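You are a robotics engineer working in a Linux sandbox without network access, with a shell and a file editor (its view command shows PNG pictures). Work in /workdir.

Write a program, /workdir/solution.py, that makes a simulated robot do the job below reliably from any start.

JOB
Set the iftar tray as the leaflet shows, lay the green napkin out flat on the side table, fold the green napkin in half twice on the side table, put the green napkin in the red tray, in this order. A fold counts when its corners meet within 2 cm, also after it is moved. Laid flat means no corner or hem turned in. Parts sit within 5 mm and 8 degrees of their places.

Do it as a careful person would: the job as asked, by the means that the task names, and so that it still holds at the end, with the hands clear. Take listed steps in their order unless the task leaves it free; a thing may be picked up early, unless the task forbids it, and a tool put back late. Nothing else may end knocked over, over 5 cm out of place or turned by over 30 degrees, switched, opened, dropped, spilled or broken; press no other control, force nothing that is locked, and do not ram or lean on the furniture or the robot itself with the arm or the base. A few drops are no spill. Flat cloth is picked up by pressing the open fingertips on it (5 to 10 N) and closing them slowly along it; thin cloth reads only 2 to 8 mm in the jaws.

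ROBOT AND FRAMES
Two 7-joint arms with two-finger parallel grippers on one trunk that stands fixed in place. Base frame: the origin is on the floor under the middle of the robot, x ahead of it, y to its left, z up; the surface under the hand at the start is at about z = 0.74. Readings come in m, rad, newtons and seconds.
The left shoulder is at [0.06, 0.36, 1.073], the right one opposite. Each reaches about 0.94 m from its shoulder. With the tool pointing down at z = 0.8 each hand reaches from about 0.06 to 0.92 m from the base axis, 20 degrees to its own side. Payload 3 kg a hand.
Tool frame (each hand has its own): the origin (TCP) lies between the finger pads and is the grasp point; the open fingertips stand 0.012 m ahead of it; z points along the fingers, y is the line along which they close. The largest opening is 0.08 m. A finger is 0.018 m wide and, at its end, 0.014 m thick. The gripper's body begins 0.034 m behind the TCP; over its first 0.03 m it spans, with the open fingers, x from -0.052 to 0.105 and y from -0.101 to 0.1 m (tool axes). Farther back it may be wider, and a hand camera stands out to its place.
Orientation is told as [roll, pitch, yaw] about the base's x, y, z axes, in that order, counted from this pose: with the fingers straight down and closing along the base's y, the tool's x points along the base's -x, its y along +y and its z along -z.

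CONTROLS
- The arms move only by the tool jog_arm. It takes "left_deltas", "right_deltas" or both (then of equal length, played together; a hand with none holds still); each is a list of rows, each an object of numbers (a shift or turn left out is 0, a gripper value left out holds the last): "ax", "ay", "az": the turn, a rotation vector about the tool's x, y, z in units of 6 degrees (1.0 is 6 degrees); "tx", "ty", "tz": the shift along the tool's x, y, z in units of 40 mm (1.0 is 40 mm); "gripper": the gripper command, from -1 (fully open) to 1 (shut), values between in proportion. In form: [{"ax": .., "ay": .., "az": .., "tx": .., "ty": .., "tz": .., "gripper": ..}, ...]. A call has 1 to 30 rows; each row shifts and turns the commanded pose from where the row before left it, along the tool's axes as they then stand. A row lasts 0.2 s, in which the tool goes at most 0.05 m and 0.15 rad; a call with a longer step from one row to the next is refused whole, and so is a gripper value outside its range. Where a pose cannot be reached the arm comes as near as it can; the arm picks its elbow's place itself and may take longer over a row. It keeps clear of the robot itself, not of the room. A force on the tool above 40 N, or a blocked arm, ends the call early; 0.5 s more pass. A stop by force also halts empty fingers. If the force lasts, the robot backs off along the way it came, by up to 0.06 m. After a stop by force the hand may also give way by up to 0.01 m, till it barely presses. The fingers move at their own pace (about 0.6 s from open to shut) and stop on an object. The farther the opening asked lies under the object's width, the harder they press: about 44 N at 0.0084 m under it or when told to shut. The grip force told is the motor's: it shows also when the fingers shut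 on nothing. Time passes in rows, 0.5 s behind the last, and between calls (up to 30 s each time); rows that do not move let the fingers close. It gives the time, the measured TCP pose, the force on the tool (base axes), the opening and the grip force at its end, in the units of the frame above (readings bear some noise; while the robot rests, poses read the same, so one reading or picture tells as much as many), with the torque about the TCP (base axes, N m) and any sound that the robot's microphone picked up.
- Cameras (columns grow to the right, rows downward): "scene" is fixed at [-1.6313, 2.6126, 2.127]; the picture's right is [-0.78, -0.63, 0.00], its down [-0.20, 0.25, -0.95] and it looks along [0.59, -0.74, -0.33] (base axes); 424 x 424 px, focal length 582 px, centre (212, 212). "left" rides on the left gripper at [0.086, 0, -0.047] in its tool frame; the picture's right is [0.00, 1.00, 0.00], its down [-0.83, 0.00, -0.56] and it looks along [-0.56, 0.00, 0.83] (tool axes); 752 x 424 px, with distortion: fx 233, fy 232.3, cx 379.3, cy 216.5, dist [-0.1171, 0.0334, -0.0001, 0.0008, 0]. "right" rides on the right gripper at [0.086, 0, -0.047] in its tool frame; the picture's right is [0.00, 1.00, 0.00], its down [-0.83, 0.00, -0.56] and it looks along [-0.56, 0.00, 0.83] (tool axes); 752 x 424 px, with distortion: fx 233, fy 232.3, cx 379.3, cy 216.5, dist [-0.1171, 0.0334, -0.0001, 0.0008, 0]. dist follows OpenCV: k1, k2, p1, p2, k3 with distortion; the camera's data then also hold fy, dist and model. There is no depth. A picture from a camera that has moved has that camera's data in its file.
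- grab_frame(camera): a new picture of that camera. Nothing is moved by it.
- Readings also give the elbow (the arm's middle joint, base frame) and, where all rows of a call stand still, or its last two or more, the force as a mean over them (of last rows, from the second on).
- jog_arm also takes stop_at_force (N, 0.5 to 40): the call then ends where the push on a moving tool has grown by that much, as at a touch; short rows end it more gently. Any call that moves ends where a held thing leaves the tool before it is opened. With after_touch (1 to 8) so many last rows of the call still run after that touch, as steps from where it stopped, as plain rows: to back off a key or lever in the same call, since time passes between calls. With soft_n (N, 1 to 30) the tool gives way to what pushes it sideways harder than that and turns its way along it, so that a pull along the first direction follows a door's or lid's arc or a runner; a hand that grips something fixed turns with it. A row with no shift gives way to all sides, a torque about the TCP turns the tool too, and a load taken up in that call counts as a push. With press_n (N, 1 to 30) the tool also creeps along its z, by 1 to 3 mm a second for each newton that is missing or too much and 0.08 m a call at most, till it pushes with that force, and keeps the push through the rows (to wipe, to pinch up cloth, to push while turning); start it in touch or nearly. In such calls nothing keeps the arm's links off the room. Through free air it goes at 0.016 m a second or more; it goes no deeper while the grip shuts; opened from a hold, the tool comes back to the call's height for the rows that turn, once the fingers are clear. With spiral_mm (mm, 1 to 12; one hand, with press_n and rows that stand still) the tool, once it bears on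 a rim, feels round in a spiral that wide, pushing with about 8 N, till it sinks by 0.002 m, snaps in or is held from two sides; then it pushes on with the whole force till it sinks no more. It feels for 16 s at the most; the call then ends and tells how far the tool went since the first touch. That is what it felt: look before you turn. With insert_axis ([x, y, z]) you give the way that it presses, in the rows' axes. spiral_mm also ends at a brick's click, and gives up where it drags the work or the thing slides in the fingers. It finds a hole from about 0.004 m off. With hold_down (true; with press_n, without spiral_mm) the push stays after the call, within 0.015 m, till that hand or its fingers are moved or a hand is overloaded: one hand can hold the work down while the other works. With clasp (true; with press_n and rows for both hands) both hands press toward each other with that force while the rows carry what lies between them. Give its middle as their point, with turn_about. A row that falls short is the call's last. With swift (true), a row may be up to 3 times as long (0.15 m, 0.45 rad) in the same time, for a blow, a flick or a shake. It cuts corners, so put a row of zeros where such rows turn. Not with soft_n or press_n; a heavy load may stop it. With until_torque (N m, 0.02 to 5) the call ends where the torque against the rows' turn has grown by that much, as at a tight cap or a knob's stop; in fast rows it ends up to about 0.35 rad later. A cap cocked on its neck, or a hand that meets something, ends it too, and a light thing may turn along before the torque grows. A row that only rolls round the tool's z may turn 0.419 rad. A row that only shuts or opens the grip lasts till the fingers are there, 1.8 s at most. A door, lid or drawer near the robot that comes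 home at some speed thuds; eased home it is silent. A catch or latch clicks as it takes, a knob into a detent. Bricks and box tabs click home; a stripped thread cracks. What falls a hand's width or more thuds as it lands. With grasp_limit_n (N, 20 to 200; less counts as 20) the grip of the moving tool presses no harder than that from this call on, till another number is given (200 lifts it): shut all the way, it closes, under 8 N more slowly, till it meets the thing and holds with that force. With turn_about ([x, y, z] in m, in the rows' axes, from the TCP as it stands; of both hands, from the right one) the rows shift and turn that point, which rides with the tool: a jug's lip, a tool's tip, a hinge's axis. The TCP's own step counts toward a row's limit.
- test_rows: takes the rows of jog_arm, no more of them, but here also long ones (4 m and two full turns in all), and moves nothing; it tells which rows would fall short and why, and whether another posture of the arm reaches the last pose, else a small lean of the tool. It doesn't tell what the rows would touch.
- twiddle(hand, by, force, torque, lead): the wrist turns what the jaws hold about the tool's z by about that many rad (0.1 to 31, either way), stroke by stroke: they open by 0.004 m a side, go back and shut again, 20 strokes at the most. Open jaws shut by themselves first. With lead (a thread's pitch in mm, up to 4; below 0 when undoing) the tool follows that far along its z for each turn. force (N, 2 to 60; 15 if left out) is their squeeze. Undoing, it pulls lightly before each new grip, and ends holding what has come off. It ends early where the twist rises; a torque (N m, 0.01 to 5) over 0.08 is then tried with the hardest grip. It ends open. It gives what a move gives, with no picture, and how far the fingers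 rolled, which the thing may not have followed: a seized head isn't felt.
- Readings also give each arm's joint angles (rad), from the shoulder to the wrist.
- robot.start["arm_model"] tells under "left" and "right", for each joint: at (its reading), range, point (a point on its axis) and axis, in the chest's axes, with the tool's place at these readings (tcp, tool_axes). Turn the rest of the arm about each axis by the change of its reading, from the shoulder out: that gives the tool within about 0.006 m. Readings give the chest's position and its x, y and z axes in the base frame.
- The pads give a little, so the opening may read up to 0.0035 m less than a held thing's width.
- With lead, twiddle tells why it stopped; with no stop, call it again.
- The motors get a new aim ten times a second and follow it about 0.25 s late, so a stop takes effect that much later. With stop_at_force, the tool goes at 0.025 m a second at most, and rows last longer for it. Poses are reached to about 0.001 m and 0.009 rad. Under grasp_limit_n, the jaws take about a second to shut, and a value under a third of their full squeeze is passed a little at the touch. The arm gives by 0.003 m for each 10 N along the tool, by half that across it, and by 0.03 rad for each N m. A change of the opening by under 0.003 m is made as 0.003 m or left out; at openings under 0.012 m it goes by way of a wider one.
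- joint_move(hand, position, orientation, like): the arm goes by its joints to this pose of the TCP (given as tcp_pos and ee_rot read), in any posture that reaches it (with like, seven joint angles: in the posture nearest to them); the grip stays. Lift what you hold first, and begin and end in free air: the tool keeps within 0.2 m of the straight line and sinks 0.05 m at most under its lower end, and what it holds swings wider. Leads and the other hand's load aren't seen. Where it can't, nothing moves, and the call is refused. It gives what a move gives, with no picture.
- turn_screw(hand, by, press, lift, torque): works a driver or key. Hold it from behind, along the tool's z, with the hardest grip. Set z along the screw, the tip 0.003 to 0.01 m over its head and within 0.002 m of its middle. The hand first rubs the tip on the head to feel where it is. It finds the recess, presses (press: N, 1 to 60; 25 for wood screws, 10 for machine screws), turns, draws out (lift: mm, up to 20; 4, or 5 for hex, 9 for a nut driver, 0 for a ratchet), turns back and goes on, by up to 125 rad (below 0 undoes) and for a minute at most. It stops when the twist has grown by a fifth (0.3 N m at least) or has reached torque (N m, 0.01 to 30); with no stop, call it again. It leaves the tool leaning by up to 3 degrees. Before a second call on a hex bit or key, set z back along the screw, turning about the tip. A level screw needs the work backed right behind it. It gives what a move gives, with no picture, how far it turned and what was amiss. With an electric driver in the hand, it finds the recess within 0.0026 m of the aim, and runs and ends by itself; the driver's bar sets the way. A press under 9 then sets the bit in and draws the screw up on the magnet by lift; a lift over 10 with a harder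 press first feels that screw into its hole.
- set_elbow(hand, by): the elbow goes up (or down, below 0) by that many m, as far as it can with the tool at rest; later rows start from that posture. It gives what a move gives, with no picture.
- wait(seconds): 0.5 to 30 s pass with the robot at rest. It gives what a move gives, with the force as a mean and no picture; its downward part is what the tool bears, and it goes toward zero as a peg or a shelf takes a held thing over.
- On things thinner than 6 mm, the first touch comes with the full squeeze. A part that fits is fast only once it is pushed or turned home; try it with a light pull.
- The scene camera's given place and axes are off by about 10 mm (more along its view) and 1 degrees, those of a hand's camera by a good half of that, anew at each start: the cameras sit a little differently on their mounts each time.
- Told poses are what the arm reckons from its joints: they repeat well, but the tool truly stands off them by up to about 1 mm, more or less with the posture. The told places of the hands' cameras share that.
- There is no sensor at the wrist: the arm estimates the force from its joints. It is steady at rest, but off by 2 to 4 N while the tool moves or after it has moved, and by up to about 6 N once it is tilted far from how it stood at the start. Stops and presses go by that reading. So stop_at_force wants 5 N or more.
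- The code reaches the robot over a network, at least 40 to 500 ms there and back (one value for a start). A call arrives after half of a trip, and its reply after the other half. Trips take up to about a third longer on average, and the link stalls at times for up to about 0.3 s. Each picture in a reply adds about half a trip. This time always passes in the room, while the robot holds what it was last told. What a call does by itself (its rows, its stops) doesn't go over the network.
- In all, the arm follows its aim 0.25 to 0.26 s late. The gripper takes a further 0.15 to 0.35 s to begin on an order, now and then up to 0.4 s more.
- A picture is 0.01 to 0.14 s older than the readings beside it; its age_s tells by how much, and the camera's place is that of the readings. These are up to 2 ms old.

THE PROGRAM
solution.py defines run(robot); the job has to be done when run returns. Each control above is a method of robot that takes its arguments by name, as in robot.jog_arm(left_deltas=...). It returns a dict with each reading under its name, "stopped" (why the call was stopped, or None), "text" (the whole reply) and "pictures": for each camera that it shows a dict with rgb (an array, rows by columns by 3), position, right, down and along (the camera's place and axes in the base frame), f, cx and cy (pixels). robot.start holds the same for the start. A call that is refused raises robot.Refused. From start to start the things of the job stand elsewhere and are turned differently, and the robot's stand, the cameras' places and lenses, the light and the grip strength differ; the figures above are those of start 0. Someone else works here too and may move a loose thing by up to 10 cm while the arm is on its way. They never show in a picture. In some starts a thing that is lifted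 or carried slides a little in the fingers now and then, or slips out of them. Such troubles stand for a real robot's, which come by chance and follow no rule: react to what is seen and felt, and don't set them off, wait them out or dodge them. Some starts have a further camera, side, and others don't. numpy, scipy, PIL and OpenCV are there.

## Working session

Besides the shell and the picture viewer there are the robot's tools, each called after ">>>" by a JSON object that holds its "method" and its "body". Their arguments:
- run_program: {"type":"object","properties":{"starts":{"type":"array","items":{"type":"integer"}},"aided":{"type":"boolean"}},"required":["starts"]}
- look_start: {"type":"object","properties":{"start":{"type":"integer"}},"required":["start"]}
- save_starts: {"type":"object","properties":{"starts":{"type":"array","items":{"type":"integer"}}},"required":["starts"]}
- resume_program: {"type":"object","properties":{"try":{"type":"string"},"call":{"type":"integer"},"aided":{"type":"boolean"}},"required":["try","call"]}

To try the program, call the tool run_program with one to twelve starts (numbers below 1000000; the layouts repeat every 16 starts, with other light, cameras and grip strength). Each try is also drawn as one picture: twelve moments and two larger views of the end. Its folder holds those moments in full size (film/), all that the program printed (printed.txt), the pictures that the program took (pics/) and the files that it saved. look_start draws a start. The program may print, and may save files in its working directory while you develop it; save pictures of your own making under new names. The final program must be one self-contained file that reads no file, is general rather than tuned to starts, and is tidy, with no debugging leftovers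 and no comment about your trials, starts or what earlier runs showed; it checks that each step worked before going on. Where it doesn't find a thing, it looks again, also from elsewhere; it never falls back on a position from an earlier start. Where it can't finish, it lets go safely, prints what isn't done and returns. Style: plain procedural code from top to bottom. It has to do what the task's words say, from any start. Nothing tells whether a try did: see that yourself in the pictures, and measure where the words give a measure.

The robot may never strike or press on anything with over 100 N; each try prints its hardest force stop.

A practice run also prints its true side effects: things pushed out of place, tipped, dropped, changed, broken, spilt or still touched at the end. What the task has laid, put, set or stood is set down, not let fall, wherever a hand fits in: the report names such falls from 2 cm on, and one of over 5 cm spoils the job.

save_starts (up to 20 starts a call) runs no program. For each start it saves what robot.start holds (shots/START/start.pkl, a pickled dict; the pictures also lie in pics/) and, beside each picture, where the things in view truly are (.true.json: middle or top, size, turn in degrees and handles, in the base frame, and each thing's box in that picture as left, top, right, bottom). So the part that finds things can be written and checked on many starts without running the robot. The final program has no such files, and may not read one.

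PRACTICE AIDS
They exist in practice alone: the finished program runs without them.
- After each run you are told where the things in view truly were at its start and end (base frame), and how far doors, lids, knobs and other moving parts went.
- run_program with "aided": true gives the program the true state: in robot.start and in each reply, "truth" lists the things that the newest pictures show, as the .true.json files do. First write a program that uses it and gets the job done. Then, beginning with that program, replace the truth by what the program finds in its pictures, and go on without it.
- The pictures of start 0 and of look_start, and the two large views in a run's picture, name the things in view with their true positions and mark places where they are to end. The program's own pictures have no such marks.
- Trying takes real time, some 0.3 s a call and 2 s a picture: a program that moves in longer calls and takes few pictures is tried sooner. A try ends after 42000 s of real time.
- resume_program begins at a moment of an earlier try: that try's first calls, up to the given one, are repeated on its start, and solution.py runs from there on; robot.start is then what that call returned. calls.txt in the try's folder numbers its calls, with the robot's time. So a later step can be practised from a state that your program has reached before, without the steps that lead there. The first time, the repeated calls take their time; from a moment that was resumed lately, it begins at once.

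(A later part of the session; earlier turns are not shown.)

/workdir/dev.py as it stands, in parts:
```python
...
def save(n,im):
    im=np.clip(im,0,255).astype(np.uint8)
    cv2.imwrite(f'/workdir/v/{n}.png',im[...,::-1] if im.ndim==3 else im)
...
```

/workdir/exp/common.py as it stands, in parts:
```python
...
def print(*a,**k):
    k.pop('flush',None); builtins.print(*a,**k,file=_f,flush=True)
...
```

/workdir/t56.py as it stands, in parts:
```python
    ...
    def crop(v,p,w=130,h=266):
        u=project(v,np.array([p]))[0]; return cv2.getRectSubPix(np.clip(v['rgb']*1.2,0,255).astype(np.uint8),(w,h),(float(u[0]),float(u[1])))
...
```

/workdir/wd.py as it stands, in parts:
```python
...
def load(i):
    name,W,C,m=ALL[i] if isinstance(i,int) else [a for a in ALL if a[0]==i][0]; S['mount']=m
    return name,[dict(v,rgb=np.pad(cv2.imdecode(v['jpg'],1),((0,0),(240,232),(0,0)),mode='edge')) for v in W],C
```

```bash
cd /workdir; cp solution.py final_v1.py
ls runs/118_start109; cat src/h_napkin.py
```

```text
calls.txt
film
film.png
pics
printed.txt
solution.py


# ---------------------------------------------------------------- seeing the napkin

NAPKIN = 0.30
CHECK = 0.0294        # from stripe to stripe of its pattern; a stripe runs along each hem
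STRIPE_OFF = 0.0045   # the middle stripe runs this far to one side of the middle
CLOTH_CELL = 0.001
TOWARD_ROBOT = direction(180)
LEFTWARD = direction(90)


def napkin_in(view, middle, z):
    """The napkin's outline (counter-clockwise from above) and the plan it was taken from, or None."""
    grid = plan_grid(middle - 0.36, middle + 0.36, CLOTH_CELL)
    rgb, valid = plan_of(view, grid, z)
    red, green, blue = np.moveaxis(cv2.GaussianBlur(rgb, (0, 0), 0.8), -1, 0)
    greenness = (green - red) / (green + 15)
    plain = np.median(greenness[valid & (np.abs(greenness) < 0.2)])
    mask = ((greenness > plain + 0.12) & (green > blue) & valid).astype(np.uint8)
    mask &= cv2.dilate(cv2.erode((greenness > plain + 0.22).astype(np.uint8), np.ones((5, 5))), np.ones((41, 41)))
    mask = cv2.morphologyEx(mask, cv2.MORPH_OPEN, np.ones((3, 3)))
    mask = cv2.morphologyEx(mask, cv2.MORPH_CLOSE, cv2.getStructuringElement(cv2.MORPH_ELLIPSE, (21, 21)))
    contour = max(cv2.findContours(mask, cv2.RETR_EXTERNAL, cv2.CHAIN_APPROX_NONE)[0], key=cv2.contourArea, default=None)
    if contour is None or cv2.contourArea(contour) * CLOTH_CELL ** 2 < 0.004:
        return None
    filled = cv2.fillPoly(np.zeros_like(mask), [contour], 1)
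    outline = grid[contour[:, 0, 1], contour[:, 0, 0]]
    if cv2.contourArea(outline.astype(np.float32), oriented=True) < 0:
        outline = outline[::-1]
    hidden = cv2.erode(valid.astype(np.uint8), np.ones((7, 7)), borderValue=0) == 0
    return {"outline": outline, "middle": grid[filled > 0].mean(0), "area": filled.sum() * CLOTH_CELL ** 2,
            "whole": not (hidden & (filled > 0)).any(), "origin": grid[0, 0], "light": np.log(rgb[..., 0] + 20)}


def light_at(napkin, grid):
    return sample(napkin["light"], ((grid - napkin["origin"]) / CLOTH_CELL)[..., ::-1])


def weave_at(napkin, xy):
    """The checked pattern round xy as a complex number: its clearness, and four times its heading."""
    light = cv2.GaussianBlur(light_at(napkin, xy + plan_grid([-0.02, -0.02], [0.02, 0.02], CLOTH_CELL)), (0, 0), 1.2)
    slope = np.gradient(light, axis=0) + 1j * np.gradient(light, axis=1)
    return (np.abs(slope) ** 2 * np.exp(4j * np.angle(slope))).sum() / ((np.abs(slope) ** 2).sum() + 1e-9)


def evenness(napkin, xy, along):
    """How plainly the checks show under a pinch at xy that closes along this heading: about 0.9 where one layer lies flat."""
    patch = plan_grid([-1.5 * CHECK, -CHECK / 2], [1.5 * CHECK, CHECK / 2], CLOTH_CELL)
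    light = ndimage.gaussian_filter(light_at(napkin, placed(np.r_[xy, along], patch)), 1.5)
    waves = (light - light.mean())[..., None] * np.exp(2j * np.pi * patch / CHECK)
    return np.abs(waves.mean((0, 1))).sum() / (light.std() + 1e-6)


def depth_in(napkin, xy):
    """How far xy lies inside the outline."""
    return cv2.pointPolygonTest(napkin["outline"].astype(np.float32), tuple(map(float, xy)), True)


def corners_of(napkin):
    """Tips of the outline, those most like a flat corner first, each with the heading of its diagonal."""
    outline, tips = napkin["outline"], []
    for i in range(0, len(outline), 2):
        sides = unit(outline[(i + 40) % len(outline)] - outline[i]), unit(outline[i - 40] - outline[i])
        inward = left_of(unit(sides[0] - sides[1]))
        if inward @ sides[0] > 0.3:
            weave = -weave_at(napkin, outline[i] + 0.04 * inward) * np.exp(-4j * np.radians(heading(inward)))
            tips.append((inward @ sides[0], weave, outline[i], heading(inward) + np.angle(weave, deg=True) / 4))
    tips = [tip for tip in tips if all(tip[0] >= other[0] or np.linalg.norm(tip[2] - other[2]) > 0.03 for other in tips)]
    return [tip[2:] for tip in sorted(tips, key=lambda tip: abs(tip[0] - 0.7) - tip[1].real)]


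def hems_at(diagonal):
    """For both hems of a corner with this diagonal: the way along the hem, and the way from it into the cloth."""
    return [(direction(diagonal - 45 * side), direction(diagonal + 45 * side)) for side in (1, -1)]


def neatness(napkin, corner, diagonal):
    """How plainly one flat layer shows along both hems up to a corner: about 0.85 at best."""
    return min(evenness(napkin, corner + 0.05 * hem + 0.02 * across, heading(hem)) - 8 * abs(depth_in(napkin, corner + 0.045 * hem))
               for hem, across in hems_at(diagonal))


def rectangle_of(napkin):
    """The least rectangle round the outline: its frame, its sides, and how far the outline stays from its corners."""
    centre, sides, angle = cv2.minAreaRect((napkin["outline"] / CLOTH_CELL).astype(np.float32))
    frame, sides = np.r_[np.array(centre) * CLOTH_CELL, angle], np.array(sides) * CLOTH_CELL
    if sides[0] < sides[1]:
        frame[2], sides = angle - 90, sides[::-1]
    corners = placed(frame, np.array([[1, 1], [-1, 1], [-1, -1], [1, -1]]) * sides / 2)
    return frame, sides, np.linalg.norm(napkin["outline"][:, None] - corners, axis=2).min(0)


def bluntness(napkin):
    """The width of the bluntest corner just behind its tip: a corner that is turned in ends broad."""
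    local = within(rectangle_of(napkin)[0] + [0, 0, 45], napkin["outline"])
    return max(np.ptp(across[along > along.max() - 0.004]) for along, across in (local.T, -local.T, local.T[::-1], -local.T[::-1]))


def edge_toward(napkin, way):
    """The middle of the napkin's side that faces this way, its outward direction, and how far off the other side is."""
    frame, sides, _ = rectangle_of(napkin)
    quarter = round((heading(way) - frame[2]) / 90)
    outward = direction(frame[2] + 90 * quarter)
    return frame[:2] + outward * sides[quarter % 2] / 2, outward, sides[quarter % 2]


def halfway(napkin, ends, way):
    """The napkin's middle on the lines along way through both ends, from its outline and its middle stripe."""
    strip = plan_grid([-1.5 * CHECK, -0.008], [1.5 * CHECK, 0.008], CLOTH_CELL)
    middles, stripes = [], []
    for xy in ends:
        local = within(np.r_[xy, heading(way)], napkin["outline"])
        hems = local[np.abs(local[:, 1]) < 0.004, 0]
        middles.append(xy + (hems.min() + hems.max()) / 2 * way)
        light = light_at(napkin, placed(np.r_[middles[-1], heading(way)], strip)).mean(1)
        stripes.append(np.angle((light - light.mean()) @ np.exp(2j * np.pi * strip[:, 0, 0] / CHECK)) * CHECK / (2 * np.pi))
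    return middles + np.outer(stripes - np.sign(sum(stripes)) * STRIPE_OFF, way)


def fold_line(napkin):
    """Middle, way and span for a pair of hands on the napkin's middle line."""
    edge, way, width = edge_toward(napkin, TOWARD_ROBOT)
    left, right = halfway(napkin, edge - way * width / 2 + np.outer([-0.12, 0.12], left_of(way)), way)
    return (left + right) / 2, left_of(unit(left - right)), np.linalg.norm(left - right)


def shear_of(napkin):
    """How far the far hem of the flat napkin is set off to the left against the near one, across its middle line."""
    middle, way, _ = fold_line(napkin)
    along, across = within(np.r_[middle, heading(-way)], napkin["outline"]).T
    return sum(end * across[(np.abs(along - 0.12 * end) < 0.015) & (side * across > 0.1)].mean() for end in (1, -1) for side in (1, -1)) * 0.625


def lies_flat(napkin, leeway):
    """Whether the napkin lies open and square, with no ridge on its middle line. The white of a stripe may clip one corner."""
    _, sides, missing = rectangle_of(napkin)
    if sides.min() < NAPKIN - 0.006 or napkin["area"] < (0.97 - 2 * leeway) * NAPKIN ** 2 or bluntness(napkin) > 0.03:
        return False
    middle, way, _ = fold_line(napkin)
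    even = min(evenness(napkin, middle + aside * left_of(way), heading(way)) for aside in np.linspace(-0.12, 0.12, 5)) > 0.76
    return even and (np.sort(missing)[2:] < [0.0125 + leeway / 4, 0.02]).all() and abs(shear_of(napkin)) < 0.0105 + leeway / 3


def lies_folded(napkin, leeway):
    """Whether the napkin fills a square of half its side: layers that do not meet would make it larger or cut its corners."""
    _, sides, missing = rectangle_of(napkin)
    return np.abs(sides - NAPKIN / 2).max() < 0.009 + leeway and missing.max() < 0.015


def see_napkin(middle):
    """Look down on the napkin, from new places until it is wholly in the picture."""
    napkin = None
    for aside in ([0, 0], [0, 0.15], [0.15, 0], [-0.15, 0], [0, -0.15], [0, -0.3]):
        spot = napkin["middle"] if napkin else middle + aside
        hand, axes = ("left", attitude(-90, 18)) if spot[1] > -0.12 else ("right", attitude(90, 18))
        camera = at(np.clip(spot, [0.36, S["wall"] + 0.3], [0.62, 0.7]) + 0.04 * axes[:2, 0], 1.1)
        park(other(hand))
        travel(hand, in_reach(hand, camera - axes @ CAMERA_PLACE, axes), 0.9)
        napkin = napkin_in(look(hand), spot, surface_z(spot) + 0.002)
        if napkin and napkin["whole"]:
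            break
    require(napkin, "the napkin is not to be seen")
    return napkin
```

```bash
cd /workdir && cat > sheet.py <<'E'
import glob,os,sys,json
from PIL import Image,ImageDraw
d,cam,a,b=sys.argv[1],sys.argv[2],int(sys.argv[3]),int(sys.argv[4])
every=int(sys.argv[5]) if len(sys.argv)>5 else 1
num=lambda f:int(os.path.basename(f).split('_')[0])
fs=[f for f in sorted(glob.glob(f'runs/{d}/pics/*_{cam}.png'),key=num) if a<=num(f)<=b][::every][:30]
W=Image.new('RGB',(5*320,(len(fs)+4)//5*180))
for i,f in enumerate(fs):
    im=Image.open(f).resize((320,180)); ImageDraw.Draw(im).text((4,4),str(num(f)),fill='yellow'); W.paste(im,(i%5*320,i//5*180))
W.save('v/a.png'); print(len(fs))
E
python sheet.py 118_start109 right 230 600; cat src/e_parts.py; cat runs/118_start109/pics/005_right.json
```

```text
30


# ---------------------------------------------------------------- finding the parts

# A part is known by a point on its axis and that axis: the middle of the rim for the coaster, the bowl
# and the glass, the middle of the disc for the cover, the middle for a date.
RADIUS = {"coaster": 0.0297, "bowl": 0.0417, "glass": 0.029, "cover": 0.031, "date": 0.009}
HEIGHT = {"coaster": 0.016, "bowl": 0.025, "glass": 0.088, "cover": 0.009, "date": 0.0087}    # of that point
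SEAT_Z = {"coaster": 0.76, "glass": 0.836, "cover": 0.8385, "bowl": 0.769, "date": 0.757}    # of that point, once set
GLASS_FOOT_RADIUS = 0.024
GLASS_SLOPE = np.arctan2(RADIUS["glass"] - GLASS_FOOT_RADIUS, HEIGHT["glass"])
GLASS_LYING = 0.0265   # the height of its middle when it lies on its side
LYING = (0.004, 0.004, 0), (0.06, 0.06, 0)    # how far a fit may shift and lean it then
WALL = 0.003
KNOB_RADIUS = 0.005
KNOB_TOP = 0.024       # above the cover's disc
DATE_LENGTH = 0.036
DATE_FACET = 44.0      # degrees from one side that it rests on to the next
BOARD_Z = 0.75
BOARD_HALF = np.array([0.15, 0.085])


def line_maps(view):
    """For eight directions, how clearly an edge or a thin line runs that way through each pixel."""
    if "lines" not in view:
        rgb = view["rgb"].astype(np.float32)
        rows, columns = np.mgrid[-7:8, -7:8]
        energy = []
        for angle in np.arange(8) * np.pi / 8:
            along = columns * np.cos(angle) + rows * np.sin(angle)
            across = rows * np.cos(angle) - columns * np.sin(angle)
            bell = np.exp(-along ** 2 / 14 - across ** 2 / 2.2)
            kernels = [shape * bell - bell * (shape * bell).sum() / bell.sum() for shape in (across, across ** 2)]
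            energy.append(np.sqrt(sum(cv2.filter2D(channel, -1, kernel / np.linalg.norm(kernel)) ** 2 for kernel in kernels
                                      for channel in (rgb.mean(2), 0.4 * (rgb[..., 0] - rgb[..., 2])))))
        energy = np.array(energy)
        usual = energy.mean(0)
        scale = 1.5 * np.median(usual) + 0.7 * cv2.GaussianBlur(usual, (0, 0), 5) + 0.7 * energy.max(0) + 1.0
        view["lines"] = ((energy - usual) / scale * clear_pixels(view)).astype(np.float16)
    return view["lines"]


def crosswise(axis, hint):
    """Two unit vectors across each axis, the first also across hint."""
    first = np.cross(axis, hint)
    first /= np.linalg.norm(first, axis=-1, keepdims=True) + 1e-12
    return first, np.cross(axis, first)


def loop(centre, first, second, count):
    spokes = circle(count)[np.r_[:count, 0]]
    return centre[:, None] + spokes[:, :1] * first[:, None] + spokes[:, 1:] * second[:, None]


def outlines(kind, centre, axis, eye):
    """The curves by which a part shows from eye, for a stack of its possible poses."""
    if kind == "date":
        def stretch(v, factor):
            return v + axis * (v * axis).sum(1, keepdims=True) * (factor - 1)
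        factor = DATE_LENGTH / 2 / RADIUS[kind]
        sight = stretch(eye - centre, 1 / factor)
        first, second = crosswise(sight / np.linalg.norm(sight, axis=1, keepdims=True), axis)
        return [loop(centre, stretch(first, factor) * RADIUS[kind], stretch(second, factor) * RADIUS[kind], 24)]
    if kind == "board":
        along, across = BOARD_HALF[0] * axis, BOARD_HALF[1] * np.cross(UP, axis)
        corners = loop(centre, along + across, across - along, 4)
        return [np.linspace(corners[:, i], corners[:, i + 1], 25, axis=1) for i in range(4)]
    first, second = crosswise(axis, eye - centre)
    radius = RADIUS[kind] - (0.0012 if kind == "glass" else 0.0)
    curves = [loop(centre, first * radius, second * radius, 20 if kind == "glass" else 36)]
    if kind == "coaster":
        curves.append(loop(centre, first * (radius - WALL), second * (radius - WALL), 36))
    if kind == "cover":
        curves.append(loop(centre + KNOB_TOP * axis, first * KNOB_RADIUS, second * KNOB_RADIUS, 12))
    if kind == "glass":
        foot = centre - HEIGHT[kind] * axis
        curves.append(loop(foot, first * GLASS_FOOT_RADIUS, second * GLASS_FOOT_RADIUS, 14))
        curves += [np.linspace(foot + side * first * GLASS_FOOT_RADIUS, centre + side * first * radius, 11, axis=1) for side in (-1, 1)]
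    return curves


def outline_match(views, kind, centre, axis):
    """How well each pose's outlines lie on lines in the views, from about 0 to 1."""
    total, seen = np.zeros(len(centre)), np.zeros(len(centre))
    for view in views:
        curves = [project(view, curve) for curve in outlines(kind, centre, axis, camera_pose(view)[0])]
        middle = np.concatenate([(c[:, 1:] + c[:, :-1]) / 2 for c in curves], 1)
        way = np.concatenate([c[:, 1:] - c[:, :-1] for c in curves], 1)
        layer = np.round(np.arctan2(way[..., 1], way[..., 0]) * 8 / np.pi).astype(int) % 8
        maps = line_maps(view)
        middle = np.clip(middle, 0, np.array(maps.shape[:0:-1]) - 1.001)
        (column, row), (u, v) = np.moveaxis(middle.astype(int), -1, 0), np.moveaxis(middle % 1, -1, 0)
        total += ((maps[layer, row, column] * (1 - u) + maps[layer, row, column + 1] * u) * (1 - v)
                  + (maps[layer, row + 1, column] * (1 - u) + maps[layer, row + 1, column + 1] * u) * v).mean(1)
        seen += clear_pixels(view)[row, column].mean(1)
    return total / np.maximum(seen, max(0.8, 0.6 * len(views)))


def refine(views, part, shift=0.003, lean=0.1, axes=np.eye(3)):
    """The pose near the part's that matches the views best. How far it may shift and lean can be given along each of the axes."""
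    chance = np.random.default_rng(0)
    mean = np.r_[part["centre"], part["axis"]]
    scatter = np.kron(np.eye(2), axes) * np.r_[np.ones(3) * shift, np.ones(3) * lean]
    spread = scatter @ scatter.T
    for _ in range(9):
        tries = chance.multivariate_normal(mean, spread, 240)
        tries[:, 3:] /= np.linalg.norm(tries[:, 3:], axis=1, keepdims=True)
        match = outline_match(views, part["kind"], tries[:, :3], tries[:, 3:])
        best = tries[np.argsort(-match)[:20]]
        mean, spread = best.mean(0), 0.8 * np.cov(best.T) + 0.2 * spread
    return dict(part, centre=mean[:3], axis=unit(mean[3:]), match=float(match.max()), views=views)


def best_of(views, kind, centre, axis):
    axis = np.broadcast_to(axis, centre.shape)
    match = np.concatenate([outline_match(views, kind, centre[i:i + 2000], axis[i:i + 2000]) for i in range(0, len(centre), 2000)])
    return {"kind": kind, "centre": centre[match.argmax()], "axis": axis[match.argmax()], "match": float(match.max())}


def colour_of(part):
    """The median colour of the part's middle in its views."""
    points = part["centre"] + raised(np.multiply.outer((0.2, 0.42, 0.65), circle(12)) * RADIUS[part["kind"]], 0)
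    colours = np.vstack([sample(view["rgb"], project(view, points))[sample(clear_pixels(view), project(view, points)) > 0]
                         for view in part["views"]])
    return np.median(colours, 0) + 1.0 if len(colours) else np.ones(3)


def is_yellow(rgb):
    r, g, b = np.moveaxis(rgb.astype(np.float32), -1, 0)
    return (g - b > 0.4 * r) & (r > g) & (r > 50)


def is_there(part):
    """Whether the part's views show its outlines and its colour."""
    kind, colour = part["kind"], colour_of(part)
    if kind == "glass":
        return part["match"] > (0.15 if on_its_side(part) else 0.22)
    if kind == "date":
        return part["match"] > 0.22 and colour[0] > 1.3 * colour[1] and not is_yellow(colour)
    if kind == "cover":
        return part["match"] > 0.22 and bool(is_yellow(colour))
    printed_ring = surface_z(part["centre"]) == TRAY_Z and colour[0] > 1.16 * colour[1]
    return part["match"] > 0.26 and np.ptp(colour) < 0.33 * colour.max() and not printed_ring


def over_views(views, grid, z, measure):
    """The mean over the views of a measure of their plans at height z, leaving out the one that gives most."""
    layers = []
    for view in views:
        rgb, valid = plan_of(view, grid, z)
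        layers.append(np.where(valid, measure(rgb, cv2.erode(valid.astype(np.float32), np.ones((5, 5)))), np.nan))
    count = np.isfinite(layers).sum(0)
    layers = np.nan_to_num(layers)
    return np.where(count > 1, (layers.sum(0) - 0.8 * layers.max(0)) / (count - 0.8), layers.sum(0) * (1 if len(views) == 1 else 0.3))


def roundness(rgb, valid, radius, cell):
    """For each cell of a plan, how much of a circle round it is an edge."""
    grey = cv2.GaussianBlur(np.log(rgb + 25), (0, 0), 0.7)
    slope = np.gradient(grey, axis=0) + 1j * np.gradient(grey, axis=1)
    doubled = (slope ** 2).sum(2)
    doubled *= valid / (np.abs(doubled) + 0.002)
    reach = int(radius / cell) + 4
    offset = np.add.outer(np.arange(-reach, reach + 1), 1j * np.arange(-reach, reach + 1))
    kernel = np.exp(-((np.abs(offset) * cell - radius) / 0.003) ** 2 + 2j * np.angle(offset))
    kernel /= np.abs(kernel).sum()
    return cv2.filter2D(doubled.real.copy(), -1, kernel.real.copy()) + cv2.filter2D(doubled.imag.copy(), -1, kernel.imag.copy())


def likely_spots(views, kind, grid, free, count):
    """Free cells where a level part of this kind may be."""
    def measure(rgb, valid):
        if kind == "cover":
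            return cv2.GaussianBlur(is_yellow(rgb) * valid, (0, 0), 8)
        if kind == "date":
            light = cv2.GaussianBlur(np.log(rgb[..., 0] + rgb[..., 2] + 10), (0, 0), 1)
            dark = cv2.morphologyEx(light, cv2.MORPH_BLACKHAT, cv2.getStructuringElement(cv2.MORPH_ELLIPSE, (21, 21)))
            dark *= rgb[..., 0] > 1.3 * rgb[..., 1]
            return cv2.GaussianBlur(cv2.erode(dark, np.ones((4, 4))), (0, 0), 3)
        return roundness(rgb, valid, RADIUS[kind] - 0.001, 0.002)

    score = np.max([over_views(views, grid, z + HEIGHT[kind], measure) for z in (TABLE_Z + 0.001, BOARD_Z)], 0)
    return [grid[spot] for spot in peaks(score * free, count, 9)]


def off_leaflet(xy):
    across, back = np.moveaxis(within(S["leaflet"], xy), -1, 0)
    return (np.abs(across) > 0.21) | (back < 0)


def poses_round(spot, reach, height, axes):
    centres = raised(plan_grid(spot - reach, spot + reach + 0.001, 0.003).reshape(-1, 2), surface_z(spot) + height)
    return np.repeat(centres, len(axes), 0), np.tile(axes, (len(centres), 1))


def resting_poses(kind, spot):
    """Centres and axes of a part near spot that rests level, or leans on the board's edge."""
    if kind == "date":
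        return poses_round(spot, 0.006, HEIGHT[kind], raised(circle(24)[:12], 0))
    level = poses_round(spot, 0.006, HEIGHT[kind], UP[None])
    leaning = poses_round(spot, 0.006, BOARD_Z - 0.003 - surface_z(spot) + HEIGHT[kind], raised(0.3 * circle(8), 0.954))
    return level if kind == "glass" else map(np.vstack, zip(level, leaning))


def lying_glass_poses(spot):
    """Rim centres and axes of a glass that lies on its side with its middle near spot."""
    middles, axes = poses_round(spot, 0.036, GLASS_LYING, raised(circle(24) * np.cos(GLASS_SLOPE), np.sin(GLASS_SLOPE)))
    return middles + axes * HEIGHT["glass"] / 2, axes


def faint_lines(view):
    """How clearly a line without a change of colour runs through each pixel, as along the outline of a glass."""
    rgb = cv2.GaussianBlur(view["rgb"].astype(np.float32), (0, 0), 1.2)
    tint = 150 * (rgb[..., :2] - rgb[..., 1:]) / (cv2.GaussianBlur(rgb.max(2), (0, 0), 6)[..., None] + 10)
    plain = cv2.erode(clear_pixels(view), np.ones((7, 7))) * (cv2.morphologyEx(tint, cv2.MORPH_GRADIENT, np.ones((11, 11))).max(2) < 20)
    sheet = project(view, S["obstacles"]["leaflet"])
    cv2.fillConvexPoly(plain, cv2.convexHull(np.clip(sheet, -30, np.array(plain.shape[::-1]) + 30).astype(np.int32)), 0)
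    return np.maximum(line_maps(view).max(0).astype(np.float32) - 0.25, 0) * plain


def lying_glass_spots(views, grid, free):
    """Free cells round which the views show faint lines, each with a weight of at most 1."""
    z = TABLE_Z + GLASS_LYING
    total, seen = 0.0, 0.5
    for view in views:
        pixels = project(view, raised(grid, z))
        total = total + cv2.GaussianBlur(sample(faint_lines(view), pixels) * free, (0, 0), 10)
        seen = seen + cv2.GaussianBlur(sample(clear_pixels(view), pixels).astype(np.float32), (0, 0), 10)
    score = total / seen * free
    return [(grid[spot], score[spot] / score.max()) for spot in peaks(score, 4, 25)]


def surface_z(xy):
    for name, half, z in (("board", BOARD_HALF, BOARD_Z), ("tray", TRAY_HALF, TRAY_Z)):
        if name in S and (np.abs(within(S[name], xy[:2])) < half).all():
            return z
    return TABLE_Z


def level_round(xy):
    """Whether there is only bare table or only board round xy, and no edge for a date to lean on."""
    return "board" in S and {surface_z(spot) for spot in xy[:2] + 0.025 * circle(8)} in ({TABLE_Z}, {BOARD_Z})


def find_parts(views, kind, others, count):
    """Up to count parts of a kind on the table, best match first, none of them in the place of others."""
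    grid = plan_grid([S["table"][0] - 0.04, max(S["wall"], S["tray"][1] - 0.62)], [0.92, S["tray"][1] + 0.24], 0.002)
    free = off_leaflet(grid) & (grid[..., 0] > S["table"][0] + 0.005) & (grid[..., 1] > grid[0, 0, 1] + 0.04)
    free &= np.abs((np.abs(within(S["tray"], grid)) - TRAY_HALF).max(2) + 0.003) > 0.01
    for other_part in others:
        free &= np.linalg.norm(grid - middle_of(other_part)[:2], axis=2) > RADIUS[other_part["kind"]] + 0.6 * RADIUS[kind]
    found = []
    for spot in likely_spots(views, kind, grid, free, 3 + 4 * count):
        found.append((refine(views, best_of(views, kind, *resting_poses(kind, spot)), 0.003, 0.03 if kind == "glass" else 0.1), 1.0))
    if kind == "glass" and all(part["match"] < 0.32 for part, _ in found):
        for spot, weight in lying_glass_spots(views, grid, free & (grid[..., 0] > S["table"][0] + 0.04)):
            found.append((refine(views, best_of(views, kind, *lying_glass_poses(spot)), *LYING), weight ** 0.5))
    kept = []
    for part, _ in sorted(found, key=lambda pair: -pair[0]["match"] * pair[1]):
        if is_there(part) and all(np.linalg.norm(part["centre"] - earlier["centre"]) > 0.015 for earlier in kept):
            kept.append(measured(views, part) if kind == "date" else part)
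    return kept[:count]


def find_board(views):
    """The frame of the wooden board, or None."""
    grid = plan_grid([S["table"][0], S["tray"][1] - 0.6], [0.9, S["tray"][1]], 0.002)

    def wooden(rgb, valid):
        r, g, b = np.moveaxis(cv2.blur(rgb, (3, 3)), -1, 0)
        return (r > 1.1 * g) & (g - b > 0.13 * r) & ~is_yellow(rgb)

    wood = cv2.morphologyEx((over_views(views, grid, BOARD_Z, wooden) > 0.3).astype(np.uint8), cv2.MORPH_OPEN, np.ones((5, 5)))
    contour = max(cv2.findContours(wood, cv2.RETR_EXTERNAL, cv2.CHAIN_APPROX_NONE)[0], key=cv2.contourArea, default=None)
    if contour is None or cv2.contourArea(contour) < 5000:
        return None
    frame = rectangle_of({"outline": grid[contour[:, 0, 1], contour[:, 0, 0]]})[0]
    centres, axes = poses_round(frame[:2], 0.021, 0, raised(direction(frame[2] + np.arange(-8, 9)).T, 0))
    board = refine(views, best_of(views, "board", raised(centres[:, :2], BOARD_Z), axes), (0.0015, 0.0015, 0), (0.01, 0.01, 0))
    return np.r_[board["centre"][:2], heading(board["axis"])]


def middle_of(part):
    return part["centre"] - part["axis"] * (HEIGHT["glass"] / 2 if part["kind"] == "glass" else 0.0)


def tilt_of(part):
    """Degrees by which the part leans from the way it is to sit."""
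    slope = np.degrees(np.arcsin(np.clip(part["axis"][2], -1, 1)))
    return abs(slope) if part["kind"] == "date" else 90 - slope


def on_its_side(part):
    return part["kind"] == "glass" and tilt_of(part) > 45


def measured(views, part, earlier=()):
    """The part's pose in close views. One that rests level is fitted at the height of what it rests on."""
    kind, middle = part["kind"], middle_of(part)
    floors = [TRAY_Z, SEAT_Z[kind] - HEIGHT[kind]] if surface_z(middle) == TRAY_Z else [TABLE_Z, BOARD_Z]
    if on_its_side(part):
        axes = [at(way * unit(part["axis"][:2]) * np.cos(GLASS_SLOPE), np.sin(GLASS_SLOPE)) for way in (1, -1)]
        ends = [dict(part, centre=at(middle, surface_z(middle) + GLASS_LYING) + axis * HEIGHT[kind] / 2, axis=axis) for axis in axes]
        return max((refine([*earlier, *views], end, *LYING) for end in ends), key=lambda end: end["match"])
    if kind == "date" and level_round(middle):
        level = dict(part, centre=at(middle, surface_z(middle) + HEIGHT[kind]), axis=unit(at(part["axis"], 0)))
        return refine(views, level, (0.004, 0.004, 0), (0.1, 0.1, 0))
    part = refine([*earlier, *views], part, 0.004, 0.03 if kind == "glass" else 0.12)
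    z = min(np.add(floors, HEIGHT[kind]), key=lambda height: abs(height - part["centre"][2]))
    if tilt_of(part) > (12 if kind == "date" else 7) or abs(z - part["centre"][2]) > (0.009 if kind == "date" else 0.005):
        return dict(part, centre=part["centre"] + max(TABLE_Z - points_of(part)[:, 2].min(), 0) * UP)
    level = dict(part, centre=at(part["centre"], z), axis=unit(at(part["axis"], 0)) if kind == "date" else UP)
    return refine(views, level, (0.002, 0.002, 0), (0.05, 0.05, 0) if kind == "date" else 0)
{"position": [0.4349, -0.3323, 1.1219], "right": [0.0029, 1.0, 0.0001], "down": [0.9697, -0.0028, 0.2445], "along": [0.2445, -0.0007, -0.9697], "f": 233.0, "cx": 379.3, "cy": 216.5, "fy": 232.3, "dist": [-0.1171, 0.0334, -0.0001, 0.0008, 0], "model": "radial", "age_s": 0.033}
```

View /workdir/v/a.png

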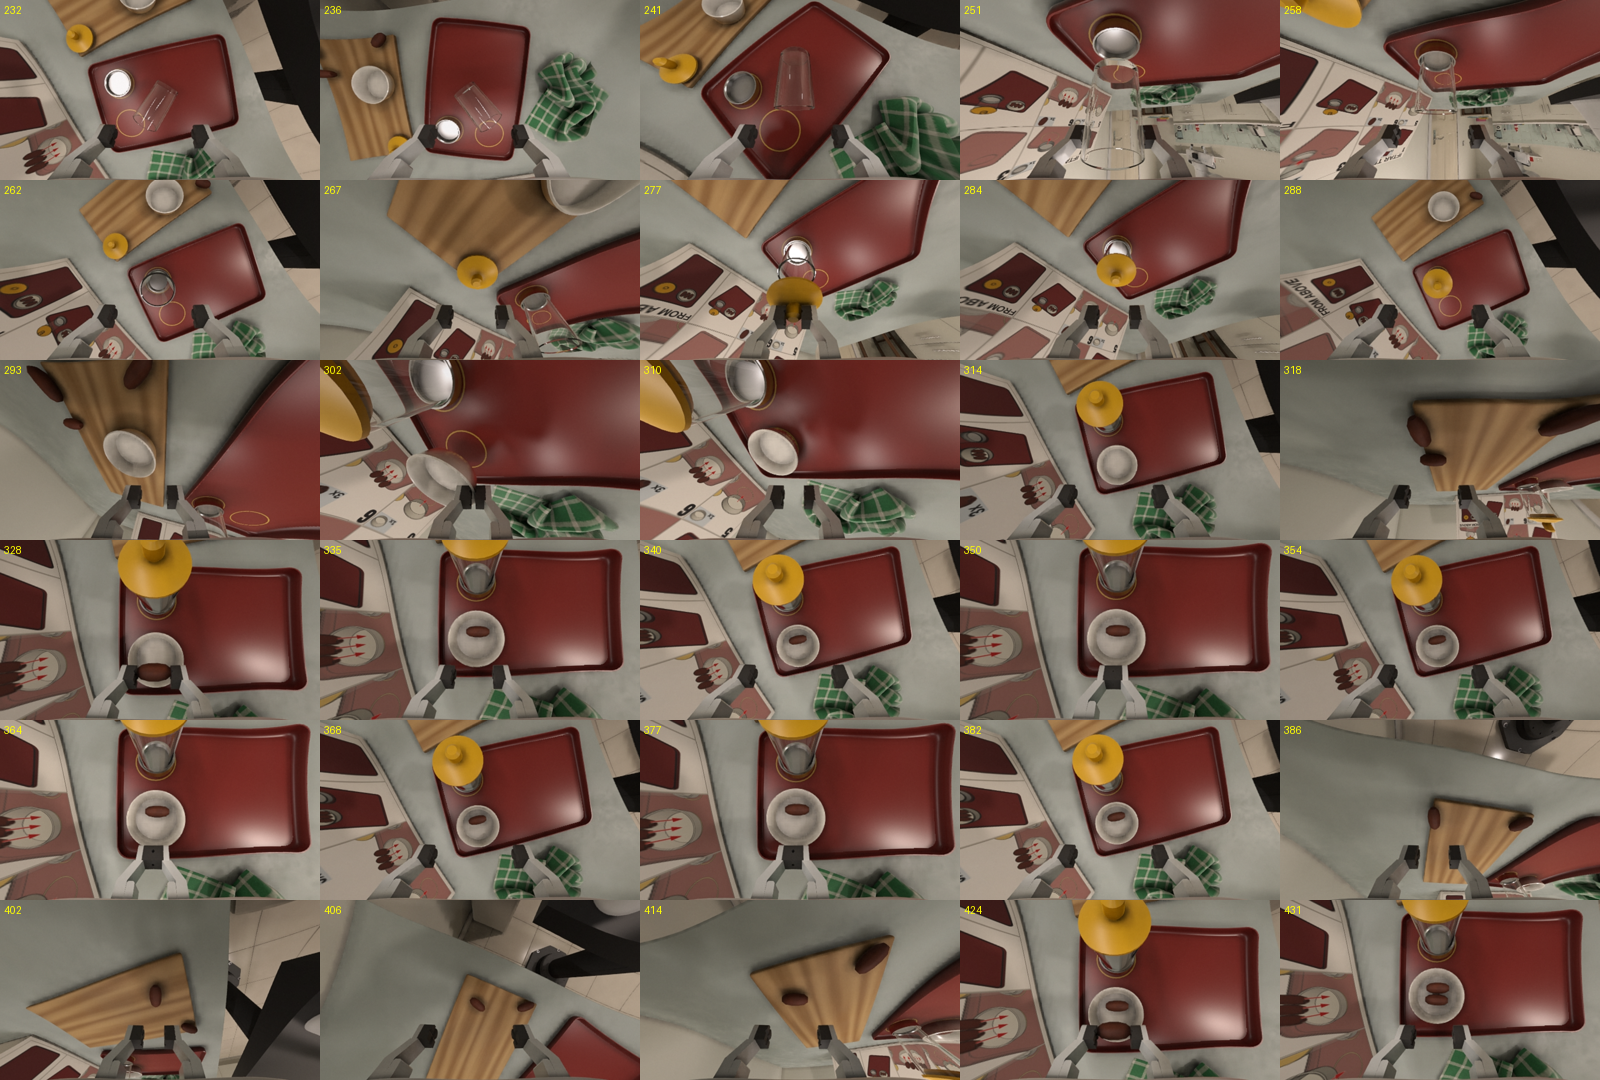

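```bash
cd /workdir && ls runs/118_start109/pics/ | grep right.png | awk -F_ '$1>425 && $1<520' | tr '\n' ' '; python - <<'E'
from PIL import Image,ImageDraw
import json
ns=[314,340,354,368,382,435]
import glob,os
fs=sorted(glob.glob('runs/118_start109/pics/*_right.png'),key=lambda f:int(os.path.basename(f).split('_')[0]))
sel=[f for f in fs if 310<int(os.path.basename(f).split('_')[0])<480 and abs(json.load(open(f[:-4]+'.json'))['position'][2]-0.93)<0.06]
W=Image.new('RGB',(5*320,3*320))
for i,f in enumerate(sel[:15]):
    j=json.load(open(f[:-4]+'.json')); print(os.path.basename(f),j['position'])
    im=Image.open(f).crop((290,150,450,310)).resize((320,320),Image.LANCZOS); ImageDraw.Draw(im).text((4,4),os.path.basename(f),fill='yellow'); W.paste(im,(i%5*320,i//5*320))
W.save('v/a.png')
E
```

```text
431_right.png 435_right.png 440_right.png 449_right.png 457_right.png 461_right.png 479_right.png 314_right.png [0.6289, -0.2655, 0.9634]
328_right.png [0.6387, -0.2664, 0.9089]
335_right.png [0.6472, -0.2349, 0.9072]
340_right.png [0.6294, -0.2669, 0.9513]
350_right.png [0.6469, -0.2346, 0.9027]
354_right.png [0.6275, -0.2657, 0.9512]
364_right.png [0.6463, -0.2354, 0.9018]
368_right.png [0.6285, -0.2669, 0.9517]
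377_right.png [0.6443, -0.2386, 0.9015]
382_right.png [0.6293, -0.2662, 0.9518]
402_right.png [0.4031, -0.6299, 0.8703]
406_right.png [0.393, -0.5659, 0.9547]
424_right.png [0.6393, -0.2642, 0.9101]
431_right.png [0.6461, -0.2349, 0.9096]
435_right.png [0.6284, -0.2692, 0.9528]
```

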